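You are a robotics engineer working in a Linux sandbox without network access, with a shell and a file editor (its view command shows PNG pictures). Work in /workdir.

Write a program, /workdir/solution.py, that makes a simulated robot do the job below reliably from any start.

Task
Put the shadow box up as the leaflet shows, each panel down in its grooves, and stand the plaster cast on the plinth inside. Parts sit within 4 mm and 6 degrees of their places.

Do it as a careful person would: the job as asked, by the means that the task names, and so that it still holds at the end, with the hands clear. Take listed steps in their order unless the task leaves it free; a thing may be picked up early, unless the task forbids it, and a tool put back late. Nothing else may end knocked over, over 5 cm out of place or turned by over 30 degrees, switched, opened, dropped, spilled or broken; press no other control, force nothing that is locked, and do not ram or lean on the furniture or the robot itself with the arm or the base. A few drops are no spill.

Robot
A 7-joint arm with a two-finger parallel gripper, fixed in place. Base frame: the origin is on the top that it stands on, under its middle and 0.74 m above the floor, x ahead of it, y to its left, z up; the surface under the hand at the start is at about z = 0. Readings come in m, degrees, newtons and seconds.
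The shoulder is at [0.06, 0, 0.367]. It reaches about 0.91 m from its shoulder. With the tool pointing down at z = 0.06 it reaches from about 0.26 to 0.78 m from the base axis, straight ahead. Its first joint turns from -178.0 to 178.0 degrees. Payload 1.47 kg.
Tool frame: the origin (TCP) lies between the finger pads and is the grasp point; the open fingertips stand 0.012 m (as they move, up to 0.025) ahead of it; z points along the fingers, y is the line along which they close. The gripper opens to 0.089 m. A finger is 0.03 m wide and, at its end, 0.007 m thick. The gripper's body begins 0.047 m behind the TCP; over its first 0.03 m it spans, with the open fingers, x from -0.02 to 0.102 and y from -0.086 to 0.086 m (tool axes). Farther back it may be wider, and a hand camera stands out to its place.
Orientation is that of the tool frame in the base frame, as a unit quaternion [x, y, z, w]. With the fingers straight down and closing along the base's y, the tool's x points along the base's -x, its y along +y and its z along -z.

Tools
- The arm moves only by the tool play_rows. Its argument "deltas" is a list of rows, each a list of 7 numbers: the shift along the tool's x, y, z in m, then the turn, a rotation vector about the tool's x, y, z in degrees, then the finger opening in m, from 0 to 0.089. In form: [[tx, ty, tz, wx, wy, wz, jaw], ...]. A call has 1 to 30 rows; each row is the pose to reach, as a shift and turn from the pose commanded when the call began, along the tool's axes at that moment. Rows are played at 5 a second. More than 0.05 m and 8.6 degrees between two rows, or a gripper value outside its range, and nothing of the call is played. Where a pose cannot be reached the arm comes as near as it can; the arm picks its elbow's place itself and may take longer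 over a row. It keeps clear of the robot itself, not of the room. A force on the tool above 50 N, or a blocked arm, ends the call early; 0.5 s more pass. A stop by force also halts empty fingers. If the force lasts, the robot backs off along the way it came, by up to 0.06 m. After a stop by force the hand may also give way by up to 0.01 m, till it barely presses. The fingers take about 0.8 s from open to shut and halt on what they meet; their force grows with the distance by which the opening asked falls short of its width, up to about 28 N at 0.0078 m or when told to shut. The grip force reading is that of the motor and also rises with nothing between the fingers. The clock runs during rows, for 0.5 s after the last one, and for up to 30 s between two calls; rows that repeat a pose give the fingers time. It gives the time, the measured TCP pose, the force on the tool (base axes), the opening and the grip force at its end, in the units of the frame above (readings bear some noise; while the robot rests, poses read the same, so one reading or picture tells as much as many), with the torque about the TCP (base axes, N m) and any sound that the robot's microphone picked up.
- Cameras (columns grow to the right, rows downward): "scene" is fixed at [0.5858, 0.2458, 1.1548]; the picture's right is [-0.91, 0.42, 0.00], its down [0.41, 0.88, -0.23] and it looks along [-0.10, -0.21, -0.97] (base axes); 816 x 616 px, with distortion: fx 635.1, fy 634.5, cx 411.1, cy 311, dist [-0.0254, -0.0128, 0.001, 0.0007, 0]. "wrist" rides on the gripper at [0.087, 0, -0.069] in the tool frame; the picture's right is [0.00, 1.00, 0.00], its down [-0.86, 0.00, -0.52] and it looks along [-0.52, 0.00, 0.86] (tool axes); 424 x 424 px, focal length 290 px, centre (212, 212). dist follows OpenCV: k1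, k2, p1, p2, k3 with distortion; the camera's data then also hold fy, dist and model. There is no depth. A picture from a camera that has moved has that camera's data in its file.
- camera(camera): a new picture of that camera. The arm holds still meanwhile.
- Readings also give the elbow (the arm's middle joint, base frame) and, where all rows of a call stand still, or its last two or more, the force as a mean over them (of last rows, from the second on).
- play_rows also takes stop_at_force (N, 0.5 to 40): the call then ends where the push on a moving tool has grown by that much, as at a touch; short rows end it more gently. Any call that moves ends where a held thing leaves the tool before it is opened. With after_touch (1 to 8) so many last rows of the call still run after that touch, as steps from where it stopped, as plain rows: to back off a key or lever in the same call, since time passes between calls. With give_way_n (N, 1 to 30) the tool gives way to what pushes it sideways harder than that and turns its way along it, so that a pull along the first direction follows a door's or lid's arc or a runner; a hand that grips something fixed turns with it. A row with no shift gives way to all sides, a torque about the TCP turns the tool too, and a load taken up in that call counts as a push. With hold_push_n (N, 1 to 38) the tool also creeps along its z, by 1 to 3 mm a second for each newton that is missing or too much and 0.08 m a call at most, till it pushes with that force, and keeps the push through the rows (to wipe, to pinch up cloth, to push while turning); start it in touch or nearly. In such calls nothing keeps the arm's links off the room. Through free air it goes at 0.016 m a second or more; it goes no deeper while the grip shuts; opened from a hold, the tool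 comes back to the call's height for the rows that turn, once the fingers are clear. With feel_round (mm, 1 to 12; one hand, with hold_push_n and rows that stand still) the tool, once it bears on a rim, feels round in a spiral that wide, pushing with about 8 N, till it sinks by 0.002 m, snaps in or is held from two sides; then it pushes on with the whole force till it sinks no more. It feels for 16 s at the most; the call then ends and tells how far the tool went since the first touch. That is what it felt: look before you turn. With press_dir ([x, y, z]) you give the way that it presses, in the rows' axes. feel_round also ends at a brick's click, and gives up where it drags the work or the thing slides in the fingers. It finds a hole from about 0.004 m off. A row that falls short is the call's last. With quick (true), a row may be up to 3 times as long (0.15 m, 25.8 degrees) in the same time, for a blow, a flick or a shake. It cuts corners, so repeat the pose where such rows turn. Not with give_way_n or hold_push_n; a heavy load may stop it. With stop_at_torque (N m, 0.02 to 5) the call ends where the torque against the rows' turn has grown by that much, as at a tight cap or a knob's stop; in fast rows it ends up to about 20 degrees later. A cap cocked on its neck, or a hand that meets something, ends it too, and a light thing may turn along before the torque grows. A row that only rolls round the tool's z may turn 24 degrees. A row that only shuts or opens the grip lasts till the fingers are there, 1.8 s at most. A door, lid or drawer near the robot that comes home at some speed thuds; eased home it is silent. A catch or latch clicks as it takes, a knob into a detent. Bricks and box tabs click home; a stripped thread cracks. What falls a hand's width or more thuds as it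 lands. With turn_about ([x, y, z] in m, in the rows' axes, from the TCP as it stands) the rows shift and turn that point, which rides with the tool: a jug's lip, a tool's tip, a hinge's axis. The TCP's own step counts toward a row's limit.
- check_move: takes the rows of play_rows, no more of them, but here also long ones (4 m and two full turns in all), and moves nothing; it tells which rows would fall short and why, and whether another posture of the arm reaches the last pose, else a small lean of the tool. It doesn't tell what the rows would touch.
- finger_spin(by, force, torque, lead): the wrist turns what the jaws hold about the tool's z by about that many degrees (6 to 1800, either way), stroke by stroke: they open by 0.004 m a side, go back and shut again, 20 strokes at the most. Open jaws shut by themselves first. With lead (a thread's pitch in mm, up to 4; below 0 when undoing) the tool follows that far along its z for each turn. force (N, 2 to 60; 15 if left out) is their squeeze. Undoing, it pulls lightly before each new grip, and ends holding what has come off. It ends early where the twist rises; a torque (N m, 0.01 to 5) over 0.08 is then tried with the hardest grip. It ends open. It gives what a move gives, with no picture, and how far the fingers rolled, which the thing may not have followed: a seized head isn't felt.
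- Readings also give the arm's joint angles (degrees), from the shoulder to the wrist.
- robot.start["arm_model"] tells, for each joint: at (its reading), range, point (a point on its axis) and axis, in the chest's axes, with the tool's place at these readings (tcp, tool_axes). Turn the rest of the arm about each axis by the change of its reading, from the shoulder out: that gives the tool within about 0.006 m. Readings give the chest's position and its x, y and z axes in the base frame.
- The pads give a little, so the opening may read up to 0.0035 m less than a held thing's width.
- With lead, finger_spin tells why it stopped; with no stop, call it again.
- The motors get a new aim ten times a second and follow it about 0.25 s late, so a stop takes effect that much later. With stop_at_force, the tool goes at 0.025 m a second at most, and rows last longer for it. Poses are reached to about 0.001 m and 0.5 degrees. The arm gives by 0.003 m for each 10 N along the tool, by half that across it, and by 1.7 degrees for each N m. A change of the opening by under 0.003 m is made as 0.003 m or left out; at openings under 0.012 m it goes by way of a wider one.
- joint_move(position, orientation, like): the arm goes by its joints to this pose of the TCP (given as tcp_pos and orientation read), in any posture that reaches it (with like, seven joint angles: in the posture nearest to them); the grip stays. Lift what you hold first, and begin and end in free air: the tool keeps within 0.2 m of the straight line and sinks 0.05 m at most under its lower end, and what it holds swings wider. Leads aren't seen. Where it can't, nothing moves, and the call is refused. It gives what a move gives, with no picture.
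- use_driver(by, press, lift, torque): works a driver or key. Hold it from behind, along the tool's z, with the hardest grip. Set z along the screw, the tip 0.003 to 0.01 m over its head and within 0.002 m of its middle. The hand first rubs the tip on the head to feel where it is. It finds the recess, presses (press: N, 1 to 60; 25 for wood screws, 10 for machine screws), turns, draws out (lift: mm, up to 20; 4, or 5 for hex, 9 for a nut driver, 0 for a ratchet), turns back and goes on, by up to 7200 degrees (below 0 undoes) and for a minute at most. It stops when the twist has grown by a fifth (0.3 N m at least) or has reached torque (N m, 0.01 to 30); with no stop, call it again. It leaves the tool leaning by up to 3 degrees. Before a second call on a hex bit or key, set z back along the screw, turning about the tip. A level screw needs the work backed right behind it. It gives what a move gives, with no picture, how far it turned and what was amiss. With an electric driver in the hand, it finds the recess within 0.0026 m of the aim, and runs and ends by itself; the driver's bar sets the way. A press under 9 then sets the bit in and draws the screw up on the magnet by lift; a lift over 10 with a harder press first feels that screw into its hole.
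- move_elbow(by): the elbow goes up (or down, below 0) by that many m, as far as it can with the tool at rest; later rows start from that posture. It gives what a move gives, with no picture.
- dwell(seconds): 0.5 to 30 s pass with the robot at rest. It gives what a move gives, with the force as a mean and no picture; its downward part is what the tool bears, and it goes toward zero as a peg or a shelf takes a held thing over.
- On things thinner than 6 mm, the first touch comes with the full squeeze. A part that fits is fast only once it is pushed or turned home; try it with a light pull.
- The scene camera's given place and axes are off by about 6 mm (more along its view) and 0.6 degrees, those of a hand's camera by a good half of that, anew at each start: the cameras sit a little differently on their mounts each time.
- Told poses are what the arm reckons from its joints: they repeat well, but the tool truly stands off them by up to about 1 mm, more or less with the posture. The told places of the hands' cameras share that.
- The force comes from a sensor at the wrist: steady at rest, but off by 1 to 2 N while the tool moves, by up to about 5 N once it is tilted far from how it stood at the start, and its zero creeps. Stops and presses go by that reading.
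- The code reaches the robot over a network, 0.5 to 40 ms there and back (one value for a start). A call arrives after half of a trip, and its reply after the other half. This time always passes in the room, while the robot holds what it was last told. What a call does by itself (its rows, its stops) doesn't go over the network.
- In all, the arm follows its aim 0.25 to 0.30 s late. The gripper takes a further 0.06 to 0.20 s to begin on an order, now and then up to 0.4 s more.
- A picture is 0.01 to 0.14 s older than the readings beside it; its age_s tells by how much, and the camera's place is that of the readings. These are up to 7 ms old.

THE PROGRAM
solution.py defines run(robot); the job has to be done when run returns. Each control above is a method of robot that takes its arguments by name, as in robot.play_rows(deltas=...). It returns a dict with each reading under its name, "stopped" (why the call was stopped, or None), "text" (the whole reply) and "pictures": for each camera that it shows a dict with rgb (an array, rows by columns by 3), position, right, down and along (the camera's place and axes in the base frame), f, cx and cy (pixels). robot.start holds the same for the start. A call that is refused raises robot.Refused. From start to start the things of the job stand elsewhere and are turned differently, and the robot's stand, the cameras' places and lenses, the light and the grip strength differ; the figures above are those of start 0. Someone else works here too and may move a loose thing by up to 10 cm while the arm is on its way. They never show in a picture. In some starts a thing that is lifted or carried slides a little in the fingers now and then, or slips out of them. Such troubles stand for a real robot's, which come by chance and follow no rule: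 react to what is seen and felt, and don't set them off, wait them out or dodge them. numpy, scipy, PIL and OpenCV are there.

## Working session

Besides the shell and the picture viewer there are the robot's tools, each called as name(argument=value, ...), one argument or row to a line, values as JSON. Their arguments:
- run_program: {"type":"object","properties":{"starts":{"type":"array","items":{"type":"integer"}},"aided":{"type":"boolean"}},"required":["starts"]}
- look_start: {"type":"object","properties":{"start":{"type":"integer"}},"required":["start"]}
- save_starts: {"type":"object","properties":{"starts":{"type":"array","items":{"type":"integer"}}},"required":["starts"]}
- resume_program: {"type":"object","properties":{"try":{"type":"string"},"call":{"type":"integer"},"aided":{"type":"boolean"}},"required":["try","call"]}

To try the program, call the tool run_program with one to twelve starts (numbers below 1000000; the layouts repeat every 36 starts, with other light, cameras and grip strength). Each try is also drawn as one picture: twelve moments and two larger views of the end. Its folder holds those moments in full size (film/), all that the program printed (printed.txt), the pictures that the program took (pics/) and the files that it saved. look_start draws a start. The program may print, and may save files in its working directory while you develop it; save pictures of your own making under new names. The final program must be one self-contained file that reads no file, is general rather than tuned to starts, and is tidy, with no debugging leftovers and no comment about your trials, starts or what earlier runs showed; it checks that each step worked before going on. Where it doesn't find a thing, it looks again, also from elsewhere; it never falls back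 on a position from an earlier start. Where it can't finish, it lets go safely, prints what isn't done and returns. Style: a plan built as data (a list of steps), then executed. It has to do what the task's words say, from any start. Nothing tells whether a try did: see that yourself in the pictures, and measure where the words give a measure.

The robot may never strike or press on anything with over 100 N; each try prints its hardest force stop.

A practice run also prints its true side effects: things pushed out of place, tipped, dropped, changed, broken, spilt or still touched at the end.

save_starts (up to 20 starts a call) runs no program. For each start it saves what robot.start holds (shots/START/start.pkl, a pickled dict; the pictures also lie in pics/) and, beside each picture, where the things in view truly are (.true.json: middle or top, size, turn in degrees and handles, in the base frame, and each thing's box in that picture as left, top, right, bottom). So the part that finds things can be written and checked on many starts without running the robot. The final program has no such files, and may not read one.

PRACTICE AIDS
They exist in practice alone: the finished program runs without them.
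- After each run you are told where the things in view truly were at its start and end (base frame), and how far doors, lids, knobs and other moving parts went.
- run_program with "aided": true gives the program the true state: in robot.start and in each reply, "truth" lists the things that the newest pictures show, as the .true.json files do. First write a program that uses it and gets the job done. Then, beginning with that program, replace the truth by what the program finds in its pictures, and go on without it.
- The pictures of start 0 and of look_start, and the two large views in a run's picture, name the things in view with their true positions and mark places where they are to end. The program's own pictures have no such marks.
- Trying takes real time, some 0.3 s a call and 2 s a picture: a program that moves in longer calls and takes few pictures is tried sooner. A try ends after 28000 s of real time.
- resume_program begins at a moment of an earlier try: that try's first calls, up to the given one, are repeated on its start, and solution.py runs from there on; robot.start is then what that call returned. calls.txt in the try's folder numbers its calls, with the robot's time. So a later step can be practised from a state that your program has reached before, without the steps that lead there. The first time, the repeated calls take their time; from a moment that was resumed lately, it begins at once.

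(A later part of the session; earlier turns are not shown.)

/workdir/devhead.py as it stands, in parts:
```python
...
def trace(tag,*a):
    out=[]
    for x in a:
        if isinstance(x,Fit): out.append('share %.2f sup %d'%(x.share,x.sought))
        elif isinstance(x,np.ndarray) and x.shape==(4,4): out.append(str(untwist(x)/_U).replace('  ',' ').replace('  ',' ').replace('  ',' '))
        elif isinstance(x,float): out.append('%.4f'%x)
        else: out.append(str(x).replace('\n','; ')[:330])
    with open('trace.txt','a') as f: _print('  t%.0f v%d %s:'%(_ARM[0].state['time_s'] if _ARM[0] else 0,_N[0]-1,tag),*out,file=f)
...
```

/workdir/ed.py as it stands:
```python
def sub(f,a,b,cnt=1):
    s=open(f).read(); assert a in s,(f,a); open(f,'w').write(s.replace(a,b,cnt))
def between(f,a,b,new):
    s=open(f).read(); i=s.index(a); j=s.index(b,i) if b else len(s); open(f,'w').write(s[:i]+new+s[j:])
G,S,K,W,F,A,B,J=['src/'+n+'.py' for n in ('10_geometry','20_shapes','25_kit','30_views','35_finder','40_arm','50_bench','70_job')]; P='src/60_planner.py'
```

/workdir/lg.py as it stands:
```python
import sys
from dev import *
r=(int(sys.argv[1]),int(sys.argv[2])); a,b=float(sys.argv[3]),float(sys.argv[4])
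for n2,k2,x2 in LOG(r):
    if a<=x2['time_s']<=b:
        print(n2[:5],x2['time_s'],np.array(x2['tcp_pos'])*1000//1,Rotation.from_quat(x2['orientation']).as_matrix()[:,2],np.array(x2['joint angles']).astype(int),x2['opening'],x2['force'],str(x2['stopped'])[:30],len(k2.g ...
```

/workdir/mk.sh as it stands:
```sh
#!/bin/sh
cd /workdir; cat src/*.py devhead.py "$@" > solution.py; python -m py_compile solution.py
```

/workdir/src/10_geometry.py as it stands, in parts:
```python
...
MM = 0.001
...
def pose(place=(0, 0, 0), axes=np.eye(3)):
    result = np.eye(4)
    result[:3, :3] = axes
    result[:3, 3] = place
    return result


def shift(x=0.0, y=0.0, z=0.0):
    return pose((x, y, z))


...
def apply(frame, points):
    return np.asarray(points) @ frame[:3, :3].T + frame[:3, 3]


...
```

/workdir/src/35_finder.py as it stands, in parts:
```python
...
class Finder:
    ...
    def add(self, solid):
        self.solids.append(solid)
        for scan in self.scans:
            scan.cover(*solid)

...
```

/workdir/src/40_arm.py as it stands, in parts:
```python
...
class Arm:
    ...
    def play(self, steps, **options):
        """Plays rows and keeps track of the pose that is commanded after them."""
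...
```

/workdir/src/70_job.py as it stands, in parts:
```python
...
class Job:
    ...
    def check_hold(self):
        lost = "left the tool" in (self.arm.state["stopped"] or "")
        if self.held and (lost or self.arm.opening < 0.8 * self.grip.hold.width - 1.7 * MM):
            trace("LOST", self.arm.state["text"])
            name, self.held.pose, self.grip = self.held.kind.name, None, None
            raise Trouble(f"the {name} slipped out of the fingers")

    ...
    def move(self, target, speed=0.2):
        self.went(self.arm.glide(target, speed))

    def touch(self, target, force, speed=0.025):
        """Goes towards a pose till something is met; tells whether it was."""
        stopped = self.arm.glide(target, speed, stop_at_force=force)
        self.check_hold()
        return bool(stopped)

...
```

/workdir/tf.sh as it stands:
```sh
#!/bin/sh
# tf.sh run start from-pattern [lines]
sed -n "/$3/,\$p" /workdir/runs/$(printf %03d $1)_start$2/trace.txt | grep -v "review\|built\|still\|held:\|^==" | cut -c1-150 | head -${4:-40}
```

```bash
cd /workdir; for f in runs/00[1-6]*/printed.txt; do echo "# $f"; tail -8 $f | cut -c1-900; done | head -70
```

```text
# runs/004_start0/printed.txt
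time_s: 13.2; tcp_pos: [0.4229, -0.4073, 0.2023]; orientation: [0.913, 0.369, -0.163, 0.066]; force: [0.6, 0.1, 0.3]; wrist_torque: [0.01, 0.07, -0.05]; opening: 0.0889; gripper_force: 0.1; joint angles: [-40.0, 24.2, -1.6, 107.4, -24.8, 52.8, -69.6]; elbow: [0.188, -0.109, 0.6131]; chest position: [-0.0001, 0.0001, 0.3669]; chest axes: [[1.0, 0.0, 0.0], [0.0, 1.0, 0.0], [0.0, 0.0, 1.0]]
time_s: 14.4; tcp_pos: [0.3528, -0.3356, 0.2031]; orientation: [0.913, 0.369, -0.162, 0.068]; force: [0.3, -0.1, -0.2]; wrist_torque: [0.0, 0.05, -0.04]; opening: 0.0889; gripper_force: 0.0; joint angles: [-39.0, 7.7, -2.1, 130.8, -27.9, 46.6, -64.9]; elbow: [0.1302, -0.0591, 0.6499]; chest position: [-0.0001, 0.0001, 0.3669]; chest axes: [[1.0, 0.0, 0.0], [0.0, 1.0, 0.0], [0.0, 0.0, 1.0]]
time_s: 15.6; tcp_pos: [0.2828, -0.2639, 0.2031]; orientation: [0.913, 0.369, -0.162, 0.068]; force: [0.4, -0.3, 0.0]; wrist_torque: [0.03, 0.07, -0.05]; opening: 0.0889; gripper_force: 0.0; joint angles: [-38.1, -9.7, -2.0, 150.7, -29.7, 44.8, -61.7]; elbow: [0.0608, -0.003, 0.665]; chest position: [-0.0001, 0.0001, 0.3669]; chest axes: [[1.0, 0.0, 0.0], [0.0, 1.0, 0.0], [0.0, 0.0, 1.0]]
time_s: 16.8; tcp_pos: [0.2139, -0.1917, 0.2028]; orientation: [0.913, 0.369, -0.162, 0.067]; force: [0.2, -0.1, 0.3]; wrist_torque: [0.04, 0.03, -0.05]; opening: 0.0889; gripper_force: 0.0; joint angles: [-12.5, -34.5, -25.7, 167.3, -41.6, 57.3, -50.5]; elbow: [-0.0691, 0.0049, 0.6351]; chest position: [-0.0001, 0.0001, 0.3669]; chest axes: [[1.0, 0.0, 0.0], [0.0, 1.0, 0.0], [0.0, 0.0, 1.0]]
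time_s: 19.1; tcp_pos: [0.4541, -0.3781, 0.1426]; orientation: [0.912, 0.37, -0.163, 0.066]; force: [0.5, -0.2, 0.2]; wrist_torque: [0.03, 0.05, -0.04]; opening: 0.0889; gripper_force: 0.1; joint angles: [-39.2, 31.5, 2.1, 106.6, -28.7, 48.8, -61.2]; elbow: [0.2141, -0.124, 0.5891]; chest position: [-0.0001, 0.0001, 0.3669]; chest axes: [[1.0, 0.0, 0.0], [0.0, 1.0, 0.0], [0.0, 0.0, 1.0]]
time_s: 20.3; tcp_pos: [0.3839, -0.3052, 0.1423]; orientation: [0.912, 0.371, -0.163, 0.068]; force: [0.6, 0.1, -0.3]; wrist_torque: [-0.02, 0.09, -0.03]; opening: 0.0889; gripper_force: 0.1; joint angles: [-37.7, 16.7, 1.5, 130.0, -32.0, 41.3, -54.7]; elbow: [0.1669, -0.0807, 0.6332]; chest position: [-0.0001, 0.0001, 0.3669]; chest axes: [[1.0, 0.0, 0.0], [0.0, 1.0, 0.0], [0.0, 0.0, 1.0]]
time_s: 21.5; tcp_pos: [0.3138, -0.2336, 0.1421]; orientation: [0.913, 0.37, -0.16, 0.066]; force: [0.4, -0.1, 0.3]; wrist_torque: [0.03, 0.05, -0.05]; opening: 0.0889; gripper_force: 0.0; joint angles: [-36.3, 2.1, 1.8, 150.0, -34.0, 36.8, -49.6]; elbow: [0.1121, -0.0358, 0.658]; chest position: [-0.0001, 0.0001, 0.3669]; chest axes: [[1.0, 0.0, 0.0], [0.0, 1.0, 0.0], [0.0, 0.0, 1.0]]
time_s: 22.8; tcp_pos: [0.2457, -0.1616, 0.1419]; orientation: [0.912, 0.371, -0.16, 0.068]; force: [0.4, 0.0, -0.2]; wrist_torque: [0.01, 0.06, -0.05]; opening: 0.0889; gripper_force: 0.1; joint angles: [-17.5, -15.1, -13.4, 167.9, -38.3, 38.7, -41.8]; elbow: [0.0309, -0.0041, 0.6631]; chest position: [-0.0001, 0.0001, 0.3669]; chest axes: [[1.0, 0.0, 0.0], [0.0, 1.0, 0.0], [0.0, 0.0, 1.0]]
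# runs/005_start0/printed.txt
time_s: 34.3; tcp_pos: [0.3435, 0.3635, 0.0787]; orientation: [0.927, 0.375, -0.002, 0.001]; force: [0.0, 0.0, -0.2]; wrist_torque: [0.01, 0.0, 0.0]; opening: 0.0889; gripper_force: 0.0; joint angles: [53.8, 26.1, -1.6, 129.8, 1.7, 24.4, 6.6]; elbow: [0.1648, 0.141, 0.6071]; chest position: [-0.0001, 0.0001, 0.3669]; chest axes: [[1.0, 0.0, 0.0], [0.0, 1.0, 0.0], [0.0, 0.0, 1.0]]
time_s: 35.8; tcp_pos: [0.3502, 0.4002, 0.2995]; orientation: [0.927, 0.376, 0.001, -0.002]; force: [0.0, 0.2, 0.5]; wrist_torque: [-0.03, 0.01, 0.0]; opening: 0.0889; gripper_force: 0.1; joint angles: [54.0, 5.9, 0.0, 114.5, 0.2, 59.3, 9.8]; elbow: [0.109, 0.067, 0.6531]; chest position: [-0.0001, 0.0001, 0.3669]; chest axes: [[1.0, 0.0, 0.0], [0.0, 1.0, 0.0], [0.0, 0.0, 1.0]]
time_s: 37.4; tcp_pos: [0.2741, 0.4477, 0.1237]; orientation: [0.884, -0.358, -0.28, -0.111]; force: [0.7, 0.5, 0.6]; wrist_torque: [-0.08, 0.06, 0.09]; opening: 0.0889; gripper_force: 0.1; joint angles: [32.3, 27.4, 22.5, 124.6, 46.6, 35.2, 56.3]; elbow: [0.1999, 0.1119, 0.6049]; chest position: [-0.0001, 0.0001, 0.3669]; chest axes: [[1.0, 0.0, 0.0], [0.0, 1.0, 0.0], [0.0, 0.0, 1.0]]
time_s: 39.1; tcp_pos: [0.3503, 0.4004, 0.2998]; orientation: [0.927, 0.376, 0.0, -0.001]; force: [0.3, -0.3, 0.0]; wrist_torque: [0.05, 0.05, 0.0]; opening: 0.0889; gripper_force: 0.1; joint angles: [54.8, 6.1, -0.8, 114.3, 0.2, 59.5, 9.8]; elbow: [0.109, 0.068, 0.653]; chest position: [-0.0001, 0.0001, 0.3669]; chest axes: [[1.0, 0.0, 0.0], [0.0, 1.0, 0.0], [0.0, 0.0, 1.0]]
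time_s: 40.3; tcp_pos: [0.2387, 0.3549, 0.2296]; orientation: [0.923, 0.364, -0.12, 0.047]; force: [0.6, 0.0, 0.0]; wrist_torque: [0.0, 0.08, -0.03]; opening: 0.0889; gripper_force: 0.0; joint angles: [57.3, 4.5, 3.6, 126.8, 4.8, 62.9, 15.3]; elbow: [0.0982, 0.0652, 0.6549]; chest position: [-0.0001, 0.0001, 0.3669]; chest axes: [[1.0, 0.0, 0.0], [0.0, 1.0, 0.0], [0.0, 0.0, 1.0]]
time_s: 42.6; tcp_pos: [0.1372, 0.261, 0.2655]; orientation: [0.897, 0.353, 0.249, -0.095]; force: [-0.2, 0.1, 0.3]; wrist_torque: [-0.01, 0.0, 0.04]; opening: 0.0889; gripper_force: 0.1; joint angles: [123.6, -71.8, -35.9, 175.3, -67.0, 71.7, 87.0]; elbow: [0.232, -0.2038, 0.4989]; chest position: [-0.0001, 0.0001, 0.3669]; chest axes: [[1.0, 0.0, 0.0], [0.0, 1.0, 0.0], [0.0, 0.0, 1.0]]
time_s: 44.0; tcp_pos: [0.3514, 0.1996, 0.2996]; orientation: [0.926, -0.378, 0.0, -0.001]; force: [0.3, 0.2, 0.1]; wrist_torque: [-0.02, 0.03, -0.01]; opening: 0.0889; gripper_force: 0.0; joint angles: [95.1, -36.9, -53.6, 140.6, -31.7, 66.8, 105.7]; elbow: [0.1151, -0.1469, 0.62]; chest position: [-0.0001, 0.0001, 0.3669]; chest axes: [[1.0, -0.0001, 0.0], [0.0001, 1.0, 0.0], [0.0, 0.0, 1.0]]
time_s: 46.3; tcp_pos: [0.2972, 0.1959, 0.1466]; orientation: [0.961, -0.169, -0.214, -0.038]; force: [0.4, 0.1, 0.6]; wrist_torque: [-0.01, 0.02, 0.01]; opening: 0.0889; gripper_force: 0.0; joint angles: [32.1, 2.7, -3.4, 147.5, 24.9, 49.8, 29.1]; elbow: [0.1181, 0.0329, 0.657]; chest position: [-0.0001, 0.0001, 0.3669]; chest axes: [[1.0, 0.0, 0.0], [0.0, 1.0, 0.0], [0.0, 0.0, 1.0]]
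# runs/006_start0/printed.txt
orientation: [0.629, 0.746, 0.14, -0.166]
force: [0.2
time_s: 79.5; tcp_pos: [0.4125, 0.0666, 0.1501]; orientation: [0.747, -0.629, 0.167, 0.139]; force: [0.7, -0.1, -0.3]; wrist_torque: [0.0, 0.08, -0.07]; opening: 0.0886; gripper_force: 0.0; joint angles: [43.8, 4.4, -22.3, 146.5, -36.5, 40.8, 132.1]; elbow: [0.1251, 0.0349, 0.6551]; chest position: [-0.0001, 0.0001, 0.3669]; chest axes: [[1.0, 0.0, 0.0], [0.0, 1.0, 0.0], [0.0, 0.0, 1.0]]
time_s: 80.5
tcp_pos: [0.4118, 0.0657, 0.1498]
orientation: [0.748, -0.627, 0.167, 0.139]
force: [0.
{'stopped': None, 'text': 'every row is in reach', 'every row is in reach': '', 'truth': [{'name': 'stage floor', 'centre': [0.412, 0.066, 0.014], 'size': [0.256, 0.18, 0.027], 'yaw': 59.0, 'tilt': 0, 'foot_top_z': [0.0, 0.027]}, {'name': 'corner post', 'centre': [0.797, -0.126, 0.099], 'size': [0.024, 0.024, 0.184], 'yaw': 136.0, 'tilt': 0, 'foot_top_z': [0.007, 0.191]}, {'name': 'corner post', 'centre': [0.707, -0.219, 0.099], 'size': [0.024, 0.024, 0.184], 'yaw': 136.0, 'tilt': 0, 'foot_top_z': [0.007, 0.191]}, {'name': 'end post', 'centre': [0.752, -0.173, 0.099], 'size': [0.024, 0.024, 0.184], 'yaw': 136.0, 'tilt': 0, 'foot_top_z': [0.007, 0.191]}, {'name': 'end post', 'centre': [0.661, -0.265, 0.099], 'size': [0.024, 0.024, 0.184], 'yaw': 136.0, 'tilt': 0, 'foot_top_z': [0.007, 0.191]}, {'name': 'back panel', 'centre': [0.104, 0.353, 0.083], 'size': [0.206, 0.004, 0.149], 'yaw': -1
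```

```bash
cd /workdir; cp -r src tmp/src_041; python - <<'EOF'
from ed import *
between(J,'''            self.move(shift(z=kind.entry + 0.025) @ home, 0.08)
''','''            if miss[2] < 0.4 * kind.entry''','''            self.move(shift(z=kind.entry + 0.025) @ home, 0.08)
            for height, force, speed in ((kind.entry + 0.006, 5, 0.025), (max(-0.002, kind.entry - 0.008), 4, 0.01), (-0.008, 6, 0.025)):
                blocked = self.touch(shift(z=height) @ home, force, speed)
                miss = apply(arm.tool @ self.in_hand, foot) - apply(goal, foot)
                trace("down", miss / MM, arm.state["force"], blocked)
                if blocked:
                    break
            if abs(miss[2] - kind.entry) < 0.004 and miss[2] > 0.4 * kind.entry + 0.5 * MM:
                arm.play(np.zeros((3, 6)), hold_push_n=8, feel_round=3, press_dir=(-arm.aim[2, :3]).tolist())
                trace("feel", (apply(arm.tool @ self.in_hand, foot) - apply(goal, foot)) / MM, arm.state["force"], arm.state["stopped"], arm.state["text"].split("chest axes")[-1][60:])
                self.check_hold()
                self.touch(shift(z=home[2, 3] - 0.008 - arm.aim[2, 3]) @ arm.aim, 6)
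                miss = apply(arm.tool @ self.in_hand, foot) - apply(goal, foot)
                trace("down2", miss / MM, arm.state["force"])
''')
EOF
cat > tmp/off.py <<'EOF'

_sight=Job.sight; _SEEN=set(); _RR=np.random.default_rng(1)
def _s2(job,view,step):
    r=_sight(job,view,step)
    if step.name in _SEEN: return r
    _SEEN.add(step.name); a=_RR.uniform(0,6.28); o=2.2*np.array([np.cos(a),np.sin(a),0]); trace('OFFSET',o)
    return pose(o*MM)@r
Job.sight=_s2
EOF
./mk.sh tmp/off.py
```

```text
(no output)
```

run_program(
  starts=[239,241],
  aided=true,
)

```text
start 239: the program ran to its end; ended at 1157 s after 608 calls; force stops 0; side effects: none; picture: runs/042_start239/film.png
truly, at the start (base frame, m): stage floor middle [0.393, -0.247, 0.014], turned 9.0 degrees; corner post middle [0.475, -0.634, 0.099], turned 90.0 degrees; corner post middle [0.345, -0.634, 0.099], turned 90.0 degrees; end post middle [0.41, -0.634, 0.099], turned 90.0 degrees; end post middle [0.28, -0.634, 0.099], turned 90.0 degrees; back panel middle [0.315, 0.158, 0.083], turned 180.0 degrees; side panel middle [0.315, 0.068, 0.083], turned 180.0 degrees; side panel middle [0.315, -0.022, 0.083], turned 180.0 degrees; tie rail middle [0.365, -0.56, 0.011], turned -163.0 degrees; tie rail middle [0.185, -0.586, 0.01], turned 115.0 degrees; roof shade middle [0.355, -0.44, 0.017], turned 180.0 degrees; turning plinth middle [0.523, -0.045, 0.015], turned -58.0 degrees; plaster cast middle [0.468, 0.075, 0.052], turned 31.0 degrees; leaflet middle [-0.021, -0.445, 0.133], turned 78.0 degrees; parts board middle [0.355, -0.53, 0.011], turned 90.0 degrees
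truly, at the end (base frame, m): stage floor middle [0.393, -0.247, 0.014], turned 9.0 degrees; corner post middle [0.5, -0.165, 0.099], turned -81.0 degrees; corner post middle [0.178, -0.218, 0.018], turned -166.0 degrees; end post middle [0.514, -0.3, 0.096], turned -171.0 degrees; end post middle [0.297, -0.337, 0.096], turned -170.0 degrees; back panel middle [0.373, -0.175, 0.045], turned -166.0 degrees; side panel middle [0.215, -0.265, 0.028], turned -86.0 degrees; side panel middle [0.5, -0.223, 0.092], turned -74.0 degrees; tie rail middle [0.274, -0.269, 0.112], turned -78.0 degrees; tie rail middle [0.185, -0.584, 0.01], turned 115.0 degrees; roof shade middle [0.356, -0.414, 0.014], turned -162.0 degrees; turning plinth middle [0.395, -0.259, 0.029], turned 116.0 degrees; plaster cast middle [0.395, -0.26, 0.08], turned 39.0 degrees
front right post: the end post slipped out of the fingers
front right post: the fingers met something on their way to the end post
front right post: the arm was stopped: the arm fell short
front right post: the end post doesn't go into its place
back panel: the back panel slipped out of the fingers
red panel: the red panel sticks above its place
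left tie rail: the tie rail isn't where it was
left tie rail: the fingers missed the tie rail
left tie rail: the fingers missed the tie rail
left tie rail: the fingers met something on their way to the tie rail
left tie rail: the tie rail isn't where it was
left tie rail: the fingers missed the tie rail
stopped: the left tie rail couldn't be fitted
not done: left tie rail
not done: right tie rail
not done: roof shade

start 241: the program ran to its end; ended at 765 s after 389 calls; force stops 0; side effects: none; picture: runs/042_start241/film.png
truly, at the start (base frame, m): stage floor middle [0.318, -0.227, 0.014], turned 91.0 degrees; corner post middle [0.447, -0.661, 0.099], turned 85.0 degrees; corner post middle [0.317, -0.651, 0.099], turned 85.0 degrees; end post middle [0.382, -0.656, 0.099], turned 85.0 degrees; end post middle [0.253, -0.645, 0.099], turned 85.0 degrees; back panel middle [0.315, 0.158, 0.083], turned 180.0 degrees; side panel middle [0.315, 0.068, 0.083], turned 180.0 degrees; side panel middle [0.315, -0.022, 0.083], turned 180.0 degrees; tie rail middle [0.496, -0.425, 0.011], turned 87.0 degrees; tie rail middle [0.414, -0.545, 0.011], turned 166.0 degrees; roof shade middle [0.343, -0.458, 0.017], turned 175.0 degrees; turning plinth middle [0.478, -0.019, 0.017], turned 112.0 degrees; plaster cast middle [0.508, 0.076, 0.052], turned 104.0 degrees; parts board middle [0.355, 0.07, 0.014], turned 90.0 degrees
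truly, at the end (base frame, m): stage floor middle [0.317, -0.228, 0.014], turned 91.0 degrees; corner post middle [0.243, -0.119, 0.096], turned 2.0 degrees; corner post middle [0.247, -0.339, 0.096], turned 91.0 degrees; end post middle [0.387, -0.116, 0.096], turned -88.0 degrees; end post middle [0.391, -0.336, 0.096], turned -88.0 degrees; back panel middle [0.245, -0.23, 0.093], turned 91.0 degrees; side panel middle [0.319, -0.338, 0.093], turned 1.0 degrees; side panel middle [0.316, -0.118, 0.093], turned -179.0 degrees; tie rail middle [0.315, -0.118, 0.173], turned 1.0 degrees; tie rail middle [0.319, -0.338, 0.173], turned -179.0 degrees; roof shade middle [0.261, -0.229, 0.181], turned 91.0 degrees; turning plinth middle [0.329, -0.227, 0.029], turned 97.0 degrees; plaster cast middle [0.328, -0.227, 0.08], turned 77.0 degrees; leaflet middle [0.02, -0.435, 0.133], turned 87.0 degrees; parts board middle [0.355, 0.07, 0.014], turned 90.0 degrees
```

```bash
cd /workdir; grep "==\|OFFSET\|feel\|down2\|LOST\|press\|down:.*True" runs/042_start241/trace.txt | cut -c1-330; echo; grep "==\|OFFSET\|feel\|down2\|LOST\|press\|down:.*True\|^[a-z]" runs/042_start239/trace.txt | cut -c1-260 | head -70
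```

```text
== back left post
  t98 v15 OFFSET: [-2.19 -0.16  0.  ]
  t104 v15 down: [ 0.04 -0.11 13.55] [0.0, 0.4, 0.2] True
  t121 v15 feel: [ 2.71 -1.6  11.05] [0.8, 1.8, 7.9] None , 1.0]]
  t122 v15 down2: [ 1.63 -1.39 10.65] [0.2, -0.1, -0.4]
  t129 v16 down: [-2.42  1.18 14.34] [-0.1, 0.2, 0.6] True
  t146 v16 feel: [-2.04 -1.15 12.07] [1.4, -0.8, 6.1] None , 1.0]]
  t147 v16 down2: [-2.71 -0.45 12.04] [0.1, 0.2, 0.6]
  t156 v17 down: [-0.23  0.42  0.31] [-0.4, 0.1, 0.5] True
== back right post
  t181 v21 OFFSET: [ 2.09 -0.68  0.  ]
  t186 v21 down: [ 0.99  0.44 13.28] [-0.2, 0.8, 0.6] True
  t203 v21 feel: [ 3.68  0.18 11.88] [-1.0, 2.7, 7.8] None 
  t204 v21 down2: [ 3.57  0.52 11.98] [0.0, 0.8, -0.2]
  t213 v22 down: [ 0.18 -0.67 -0.68] [0.2, 1.2, 0.8] True
== front left post
  t246 v27 OFFSET: [1.36 1.73 0.  ]
  t253 v27 down: [-0.09 -1.2  -0.31] [-0.3, -1.1, 0.1] True
== front right post
  t286 v32 OFFSET: [ 2.08 -0.7   0.  ]
  t291 v32 down: [ 0.12  0.02 13.51] [0.1, -0.5, 0.6] True
  t308 v32 feel: [ 2.56  0.54 11.31] [-1.0, 0.7, 8.1] None 
  t310 v32 down2: [ 1.92 -0.09 11.21] [0.0, -0.6, 1.0]
  t318 v33 down: [ 0.26 -1.07 -0.03] [0.2, -0.4, 0.5] True
== plinth
  t347 v37 OFFSET: [-0.83  2.04  0.  ]
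  t352 v37 down: [-0.11  0.36  8.82] [0.3, -0.9, 0.4] True
  t358 v37 feel: [ 0.37 -1.43 -0.17] [0.6, -1.3, 0.7] stopped in row 3: it sank and bears again, or is held from two sides; the commanded pose is now the measured one d in row 3: it sank and bears again, or is held from two sides; the commanded pose is now the measured one
  t359 v37 down2: [ 0.33 -1.56 -0.28] [0.3, -1.2, 0.5]
== plaster cast
  t385 v41 OFFSET: [-1.95  1.02  0.  ]
  t391 v41 down: [0.15 0.21 6.22] [0.1, 0.2, 0.1] True
  t401 v41 feel: [ 5.98 -2.02  0.72] [0.5, 0.0, 0.5] stopped in row 3: it sank and bears again, or is held from two sides; the commanded pose is now the measured one d in row 3: it sank and bears again, or is held from two sides; the commanded pose is now the measured one
  t402 v41 down2: [ 5.98 -2.12  0.72] [0.2, 0.0, 1.1]
== back panel
  t426 v45 OFFSET: [ 1.03 -1.95  0.  ]
  t437 v45 down: [ 0.55  5.   74.01] [0.0, -0.6, 0.4] True
  t530 v50 down: [1.51 1.41 1.85] [-0.4, 0.6, 1.3] True
== red panel
  t554 v54 OFFSET: [-1.85  1.19  0.  ]
  t567 v54 down: [ 0.27 -1.07 -0.97] [0.4, -0.7, 0.5] True
== white panel
  t588 v58 OFFSET: [-2.1  -0.67  0.  ]
  t603 v58 down: [1.6  0.3  0.39] [2.0, 0.0, 0.7] True
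== left tie rail
  t626 v63 OFFSET: [2.17 0.38 0.  ]
  t632 v63 down: [ 0.71 -0.72 19.7 ] [-0.1, 0.4, 0.4] True
  t649 v63 feel: [ 2.86 -0.62 19.81] [-0.6, 0.2, 6.2] None , 1.0]]
  t650 v63 down2: [ 2.87 -0.61 19.7 ] [-0.1, -0.1, -0.6]
  t658 v64 down: [ 0.03  1.42 18.97] [-0.1, 0.3, -0.8] True
  t661 v64 feel: [ 0.97 -0.32  9.58] [-0.3, 0.2, 0.5] stopped in row 3: it sank and bears again, or is held from two sides; the commanded pose is now the measured one d in row 3: it sank and bears again, or is held from two sides; the commanded pose is now the measured one
  t662 v64 down2: [ 1.17 -0.62  9.28] [0.1, 0.2, -0.3]
  t671 v65 down: [ 0.34 -0.09 -0.12] [0.1, 0.5, 0.2] True
== right tie rail
  t696 v70 OFFSET: [ 0.04 -2.2   0.  ]
  t704 v70 down: [ 0.85 -0.16 -0.64] [-0.1, 0.3, -0.1] True
== roof shade
  t736 v75 OFFSET: [-2.14 -0.52  0.  ]
  t742 v75 down: [ 0.4  -0.15  8.87] [0.0, 0.1, -0.6] True
  t760 v75 feel: [ 2.3   0.01 -1.68] [0.6, -1.4, 7.0] None 
  t761 v75 down2: [ 2.7  -1.34 -1.91] [-0.2, 0.3, 0.4]

== back left post
  t94 v15 OFFSET: [-2.19 -0.16  0.  ]
  t101 v15 down: [ 1.96 -0.92 -0.15] [0.4, -0.3, 1.1] True
== back right post
  t128 v19 OFFSET: [ 2.09 -0.68  0.  ]
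  t133 v19 down: [ 0.41 -0.21 14.  ] [0.5, 0.0, 0.9] True
  t151 v19 feel: [ 1.   -1.29 12.22] [1.8, 1.2, 7.7] None 
  t152 v19 down2: [ 0.41 -1.11 11.72] [0.3, -0.1, 0.3]
  t160 v20 down: [-0.62 -0.09  0.64] [0.7, 0.4, 1.2] True
== front left post
  t186 v25 OFFSET: [1.36 1.73 0.  ]
  t193 v25 down: [-1.08 -1.41 -0.22] [-0.9, -0.6, 1.1] True
== front right post
  t214 v28 LOST: time_s: 214.4; tcp_pos: [0.514, -0.3007, 0.2018]; orientation: [0.991, 0.082, 0.103, -0.007]; force: [0.1, -1.2, 0.4]; wrist_torque: [-0.33, 0.0, -0.01]; opening: 0.0071; gripper_force: 23.8; joint angles: [-67.1, 21.3, 32.6, 118.5, -4.9, 35.0
front right post: the end post slipped out of the fingers
== front right post
== front right post
== front right post
front right post: the fingers met something on their way to the end post
== front right post
front right post: the arm was stopped: the arm fell short
== front right post
== front right post
  t319 v42 OFFSET: [ 2.08 -0.7   0.  ]
  t324 v42 down: [ 0.34 -0.48 13.14] [1.7, 2.3, 0.0] True
  t341 v42 feel: [ 5.13 -0.1  11.2 ] [0.2, 2.7, 7.5] None , 1.0]]
  t342 v42 down2: [ 4.66 -0.92 10.9 ] [1.5, 2.2, -0.6]
  t350 v43 down: [-2.55  1.17 13.55] [1.6, 2.6, -0.3] True
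  t367 v43 feel: [-1.3   2.14 11.3 ] [1.2, -0.3, 6.4] None , 1.0]]
  t368 v43 down2: [ 1.24  2.69 10.56] [1.9, 2.8, -1.4]
  t375 v44 down: [ 3.11 -0.45 13.27] [2.1, 3.0, -0.3] True
  t393 v44 feel: [ 4.13 -0.16 11.6 ] [3.0, 3.9, 4.7] None , 1.0]]
  t394 v44 down2: [ 2.95 -0.81 10.87] [1.7, 2.5, -1.2]
  t401 v45 down: [-3.45 -2.25 12.89] [2.1, 2.8, -0.4] True
  t418 v45 feel: [-2.9  -2.41 10.99] [0.8, 2.3, 7.3] None , 1.0]]
  t419 v45 down2: [ 1.23 -1.21 10.34] [1.8, 2.4, -1.4]
  t427 v46 down: [ 18.85 -12.85  27.39] [2.1, 3.2, -1.9] True
  t434 v47 down: [10.21 -9.59 24.14] [2.0, 3.1, -1.7] True
  t442 v48 down: [ 11.1  -11.62  24.21] [2.0, 3.6, -1.6] True
  t449 v49 down: [ 9.87 -8.8  23.  ] [2.0, 3.2, -1.7] True
  t456 v50 down: [10.82 -9.42 24.33] [1.9, 2.8, -1.6] True
front right post: the end post doesn't go into its place
== front right post
== front right post
  t495 v53 down: [ 1.89  0.41 -0.66] [1.8, 2.5, -0.7] True
== front right post
== plinth
  t532 v58 OFFSET: [-0.83  2.04  0.  ]
  t539 v58 down: [-0.14 -0.03  9.24] [-0.7, 0.2, 1.2] True
  t544 v58 feel: [ 0.41 -2.08  0.34] [0.9, -0.2, 1.3] stopped in row 3: it sank and bears again, or is held from two sides; the commanded pose is now the measured one t press of base, trunk or arm so far: 82 N; stops so far: 5; stopped in row 3: it sank and be
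  t545 v58 down2: [ 0.56 -2.08  0.24] [0.2, 0.3, 0.7]
== plaster cast
  t568 v62 OFFSET: [-1.95  1.02  0.  ]
  t575 v62 down: [ 0.51 -1.01  0.64] [0.9, -0.4, 1.0] True
== back panel
  t597 v66 OFFSET: [ 1.03 -1.95  0.  ]
  t604 v66 down: [ -0.01  -0.31 147.17] [-0.2, 0.4, 1.0] True
  t621 v66 feel: [  1.32   1.69 147.19] [-0.2, -0.3, 7.1] None ; hardest press of base, trunk or arm so far: 82 N; stops so far: 5
  t622 v66 down2: [  0.73   1.42 146.67] [0.0, -0.2, 0.5]
  t635 v67 down: [-4.38  0.04 75.86] [1.1, 0.6, 1.5] True
  t653 v68 LOST: time_s: 652.8; tcp_pos: [0.4424, -0.0847, 0.15]; orientation: [1.0, 0.011, -0.018, 0.001]; force: [-0.6, -0.1, 0.5]; wrist_torque: [0.03, -0.1, 0.01]; opening: 0.0; gripper_force: 19.5; joint angles: [10.0, 6.3, -21.9, 143.2, 3.3, 33.0, -15.9]
back panel: the back panel slipped out of the fingers
== back panel
== back panel
  t720 v74 down: [ 1.73 -0.56  0.42] [2.4, 0.4, 1.8] True
== red panel
  t741 v78 OFFSET: [-1.85  1.19  0.  ]
  t753 v78 down: [ 1.52  0.48 41.61] [1.3, 0.0, -1.3] True
  t761 v78 press: 32.2149
red panel: the red panel sticks above its place
```

View /workdir/runs/042_start239/film.png

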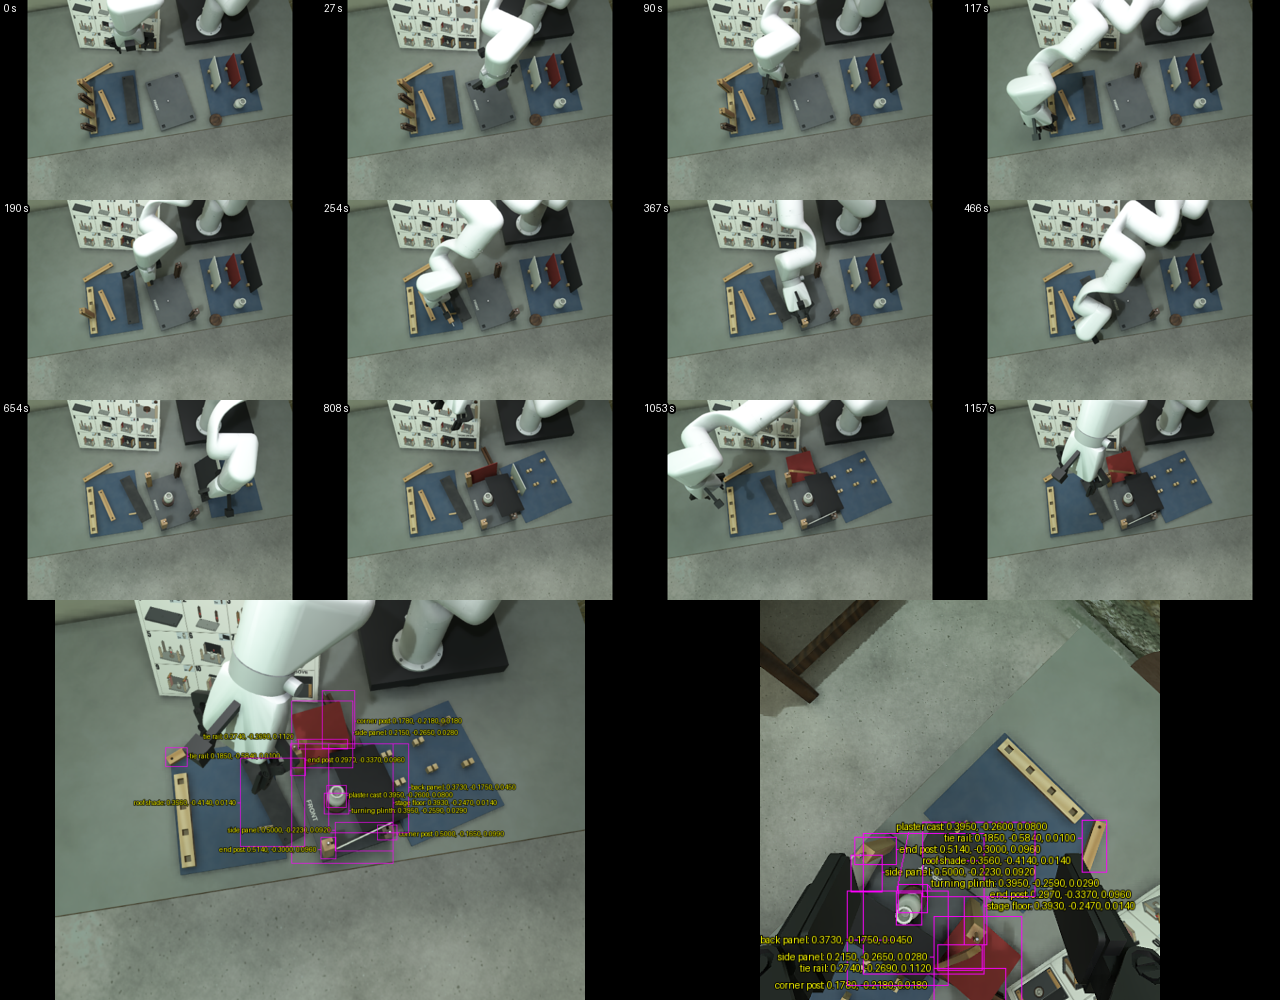

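```bash
cd /workdir; ./tf.sh 42 239 "== front right post" 60; python lg.py 42 239 205 216; python lg.py 42 239 245 290 | cut -c1-200
```

```text
  t196 v26 choose: 0.6684 [ 0. 0. -20. -0. -168. -0.] 0.0400 True
  t202 v27 pick: share 0.90 sup 64 [ 0.57 0.3 -0.28 0.07 0.32 -0.84]
  t204 v28 pick: share 0.86 sup 149 [ 0.06 -0.06 -0.58 -0. -0.01 0.29]
  t209 v28 grip: 0.0239 [0.1, 0.6, 0.1]
  t210 v28 lift: 0.0239 1.1000
  t214 v28 LOST: time_s: 214.4; tcp_pos: [0.514, -0.3007, 0.2018]; orientation: [0.991, 0.082, 0.103, -0.007]; force: [0.1, -1.2, 0.4]; wrist_torque: 
front right post: the end post slipped out of the fingers
  t221 v31 find: end post 1.4423 [ 518.38 -336.7 33.52 90.19 9.59 8.19]
  t221 v31    fit: share 0.91 sup 97 [ 490.85 -189.35 31.16 11.39 -120.51 -121.96]
  t221 v31 find: roof shade 1.1992 [ 355.93 -416.57 16.1 -4.22 0.56 18.29]
  t221 v31    fit: share 0.81 sup 154 [ 356.84 -415.68 16.61 -3.48 -1.75 -161.36]
  t221 v31 choose: 13.5817 [ 0. 19. -110. 69.28 -69.28 69.28] 0.0400 False
  t237 v32 pick: share 0.88 sup 237 [ 0.33 -0.53 -0.24 0.27 0.12 -1.04]
  t240 v33 pick: share 0.85 sup 374 [ 0.04 0.71 -0.13 -0.23 -0.01 -0.24]
  t246 v33 grip: 0.0239 [0.5, 0.2, 0.4]
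  t247 v33 lift: 0.0239 1.0000
  t247 v33 berth: 3.2683 [ 482.41 -441.76 17.9 58.63 83.74 83.74] 110
  t257 v33 set down: [0.63 0.22 8.26]
  t260 v33 choose: 8.6662 [ 0. 13.86 -22. 90.73 -90.73 52.38] 0.0400 True
  t266 v34 pick: share 0.40 sup 107 [-1.07 1.83 -9.8 -0.5 -1.57 -5.8 ]
  t269 v35 pick: share 0.39 sup 205 [-0.05 -0.84 -1.08 0.59 0.09 -0.85]
  t272 v35 met: [ 0.76 -1.46 18.54] [0.7, 0.2, 2.1]
front right post: the fingers met something on their way to the end post
  t275 v35 choose: 9.7568 [ 0. 11.31 -18.69 100.84 100.84 -41.77] 0.0400 True
front right post: the arm was stopped: the arm fell short
  t294 v39 find: end post 1.8443 [ 487.94 -464.98 24.65 56.4 79.79 85.61]
  t294 v39    fit: share 0.86 sup 154 [ 487.72 -464.12 18.4 59.55 82.5 83.94]
  t294 v39 choose: 9.5657 [ 0. 17.32 -20. 90.73 -90.73 52.38] 0.0400 True
  t306 v40 pick: share 0.76 sup 292 [ 0.75 -0.12 0.4 0.75 0.16 -1.37]
  t309 v41 pick: share 0.79 sup 375 [-0.06 0.18 0.07 -0.32 -0.12 0.26]
  t314 v41 grip: 0.0239 [1.6, 0.0, 0.3]
  t315 v41 lift: 0.0239 0.2000
  t319 v42 TRUTH: end post [-0.43 -0.22 -0.66] 0
  t319 v42 slid: share 0.86 sup 74 [-0.45 -0.2 0.82 -0.09 -0.04 0.18] 35 35
  t319 v42 OFFSET: [ 2.08 -0.7   0.  ]
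  t322 v42 down: [-0.2   0.49 20.01] [1.7, 2.4, -1.5] False
  t324 v42 down: [ 0.34 -0.48 13.14] [1.7, 2.3, 0.0] True
  t341 v42 feel: [ 5.13 -0.1  11.2 ] [0.2, 2.7, 7.5] None , 1.0]]
  t342 v42 down2: [ 4.66 -0.92 10.9 ] [1.5, 2.2, -0.6]
  t344 v43 TRUTH: end post [-2.01  0.7  -3.32] 4
  t344 v43 slid: share 0.85 sup 82 [ 0.2 -0.15 0.03 -0.34 -3.14 -0.04] 38 37
  t348 v43 down: [-2.52  0.82 19.65] [1.4, 2.3, -1.3] False
  t350 v43 down: [-2.55  1.17 13.55] [1.6, 2.6, -0.3] True
  t367 v43 feel: [-1.3   2.14 11.3 ] [1.2, -0.3, 6.4] None , 1.0]]
  t368 v43 down2: [ 1.24  2.69 10.56] [1.9, 2.8, -1.4]
  t370 v44 TRUTH: end post [-1.44  0.42 -2.99] 3
  t370 v44 slid: share 0.84 sup 90 [ 0.05 -0.1 0.19 -0.04 -3.16 -0.18] 40 39
  t374 v44 down: [ 2.27 -0.15 20.04] [1.9, 2.8, -1.4] False
  t375 v44 down: [ 3.11 -0.45 13.27] [2.1, 3.0, -0.3] True
  t393 v44 feel: [ 4.13 -0.16 11.6 ] [3.0, 3.9, 4.7] None , 1.0]]
  t394 v44 down2: [ 2.95 -0.81 10.87] [1.7, 2.5, -1.2]
  t396 v45 TRUTH: end post [-1.69  0.07 -1.03] 1
  t396 v45 slid: share 0.84 sup 91 [-1.55 0.22 0.42 0.66 -0.71 0.15] 40 39
  t399 v45 down: [-3.66 -2.51 20.87] [2.1, 2.8, -1.3] False
  t401 v45 down: [-3.45 -2.25 12.89] [2.1, 2.8, -0.4] True
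  t418 v45 feel: [-2.9  -2.41 10.99] [0.8, 2.3, 7.3] None , 1.0]]
  t419 v45 down2: [ 1.23 -1.21 10.34] [1.8, 2.4, -1.4]
  t421 v46 TRUTH: end post [-1.3  -0.1  -3.26] 3
  t421 v46 slid: share 0.84 sup 98 [ 0.76 -0.17 -0.28 -0.48 -3.82 0.07] 43 42
  t425 v46 down: [ 5.68 -2.12 23.09] [2.2, 3.0, -2.0] False
play_ 207.7 [ 410. -635.  152.] [-0.   -0.22 -0.98] [-57  55  -2  66  -5  48  34] 0.0405 [0.4, 0.7, 0.4] None 11
play_ 209.0 [ 410. -635.  151.] [-0.   -0.22 -0.98] [-57  55  -2  66  -5  48  34] 0.0239 [0.1, 0.6, 0.1] None 2
play_ 210.4 [ 410. -634.  182.] [-0.   -0.22 -0.98] [-57  52  -3  65  -5  51  34] 0.0239 [-0.1, 0.6, -0.9] None 4
play_ 214.4 [ 514. -301.  201.] [ 0.2   0.03 -0.98] [-67  21  32 118  -4  35 -42] 0.0071 [0.1, -1.2, 0.4] None 17
play_ 215.4 [ 514. -301.  270.] [ 0.2   0.04 -0.98] [-69  14  34 114   0  45 -45] 0.0876 [-0.1, 1.0, 0.7] None 2
play_ 245.6 [ 511. -298.   50.] [-0.    0.01 -1.  ] [ -34   40    0  110    0   30 -135] 0.0239 [0.5, 0.2, 0.4] None 2
play_ 246.9 [ 510. -298.   79.] [-0.    0.01 -1.  ] [ -34   36    0  110    0   33 -135] 0.0239 [0.4, 0.3, 0.0] None 4
play_ 253.9 [ 377. -480.   97.] [ 0.01 -0.   -1.  ] [-41  40 -16 102  16  39 -87] 0.0239 [0.2, -0.2, 0.1] None 21
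play_ 256.9 [ 377. -480.   46.] [ 0.01  0.   -1.  ] [-43  46 -13 100  18  34 -88] 0.0239 [0.2, -0.1, 0.7] stopped in row 13: the force o 17
play_ 258.3 [ 377. -480.   46.] [ 0.01  0.   -1.  ] [-43  46 -13 100  18  34 -88] 0.04 [0.3, 0.0, 0.8] None 2
play_ 259.9 [ 378. -479.  136.] [ 0.01 -0.   -1.  ] [-41  35 -16 102  14  43 -86] 0.04 [0.2, 0.0, 1.4] None 5
play_ 263.4 [ 377. -479.  270.] [ 0.01  0.   -1.  ] [-40  23 -19  96   9  61 -82] 0.0601 [0.5, 0.2, 0.5] None 4
joint 264.9 [ 490. -439.  265.] [-0.46 -0.17 -0.87] [-32  47  -5  59 -20  89 -54] 0.0601 [1.8, 0.0, 0.0] None 0
play_ 266.4 [ 489. -439.  142.] [-0.46 -0.17 -0.87] [-33  54  -5  67 -20  76 -49] 0.0601 [1.4, 0.2, 0.1] None 4
play_ 267.6 [ 481. -444.  145.] [-0.46 -0.15 -0.87] [-34  53  -5  68 -20  75 -49] 0.0601 [1.6, -0.3, 0.3] None 1
play_ 268.8 [ 472. -446.   83.] [-0.46 -0.15 -0.87] [-35  58  -5  69 -20  69 -47] 0.04 [1.3, 0.0, 0.8] None 3
play_ 269.9 [ 472. -447.   81.] [-0.47 -0.16 -0.87] [-34  59  -6  68 -20  70 -47] 0.04 [1.3, -0.2, 0.4] None 1
play_ 272.2 [ 459. -453.   58.] [-0.47 -0.16 -0.87] [-35  60  -6  70 -21  66 -46] 0.04 [0.7, 0.2, 2.1] stopped in row 9: the force on 10
play_ 273.2 [ 459. -452.   58.] [-0.47 -0.16 -0.87] [-35  60  -6  71 -21  66 -46] 0.0405 [2.0, -1.1, 2.4] None 2
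play_ 274.9 [ 489. -441.  139.] [-0.47 -0.16 -0.87] [-33  55  -6  65 -19  77 -48] 0.04 [1.5, -0.2, 0.7] None 5
play_ 278.3 [ 489. -441.  265.] [-0.47 -0.16 -0.87] [-32  48  -6  57 -19  91 -53] 0.0601 [1.5, 0.0, 0.7] None 4
joint 282.6 [ 475. -418.  258.] [-0.67 -0.23 -0.71] [-27  53  -8  54 -27 100 129] 0.0601 [2.2, 0.4, -0.3] None 0
play_ 284.1 [ 496. -438.  130.] [-0.67 -0.23 -0.71] [-29  77  -9  32 -24  99 130] 0.0601 [2.1, 0.5, -0.5] None 4
play_ 285.0 [ 502. -436.  137.] [-0.67 -0.23 -0.71] [-29  82 -10  21 -24 104 128] 0.0601 [2.2, 0.4, 0.1] None 2
play_ 286.6 [ 479. -416.  258.] [-0.67 -0.23 -0.71] [-25  54 -11  53 -25 101 128] 0.0888 [1.8, 0.7, -0.8] None 4
```

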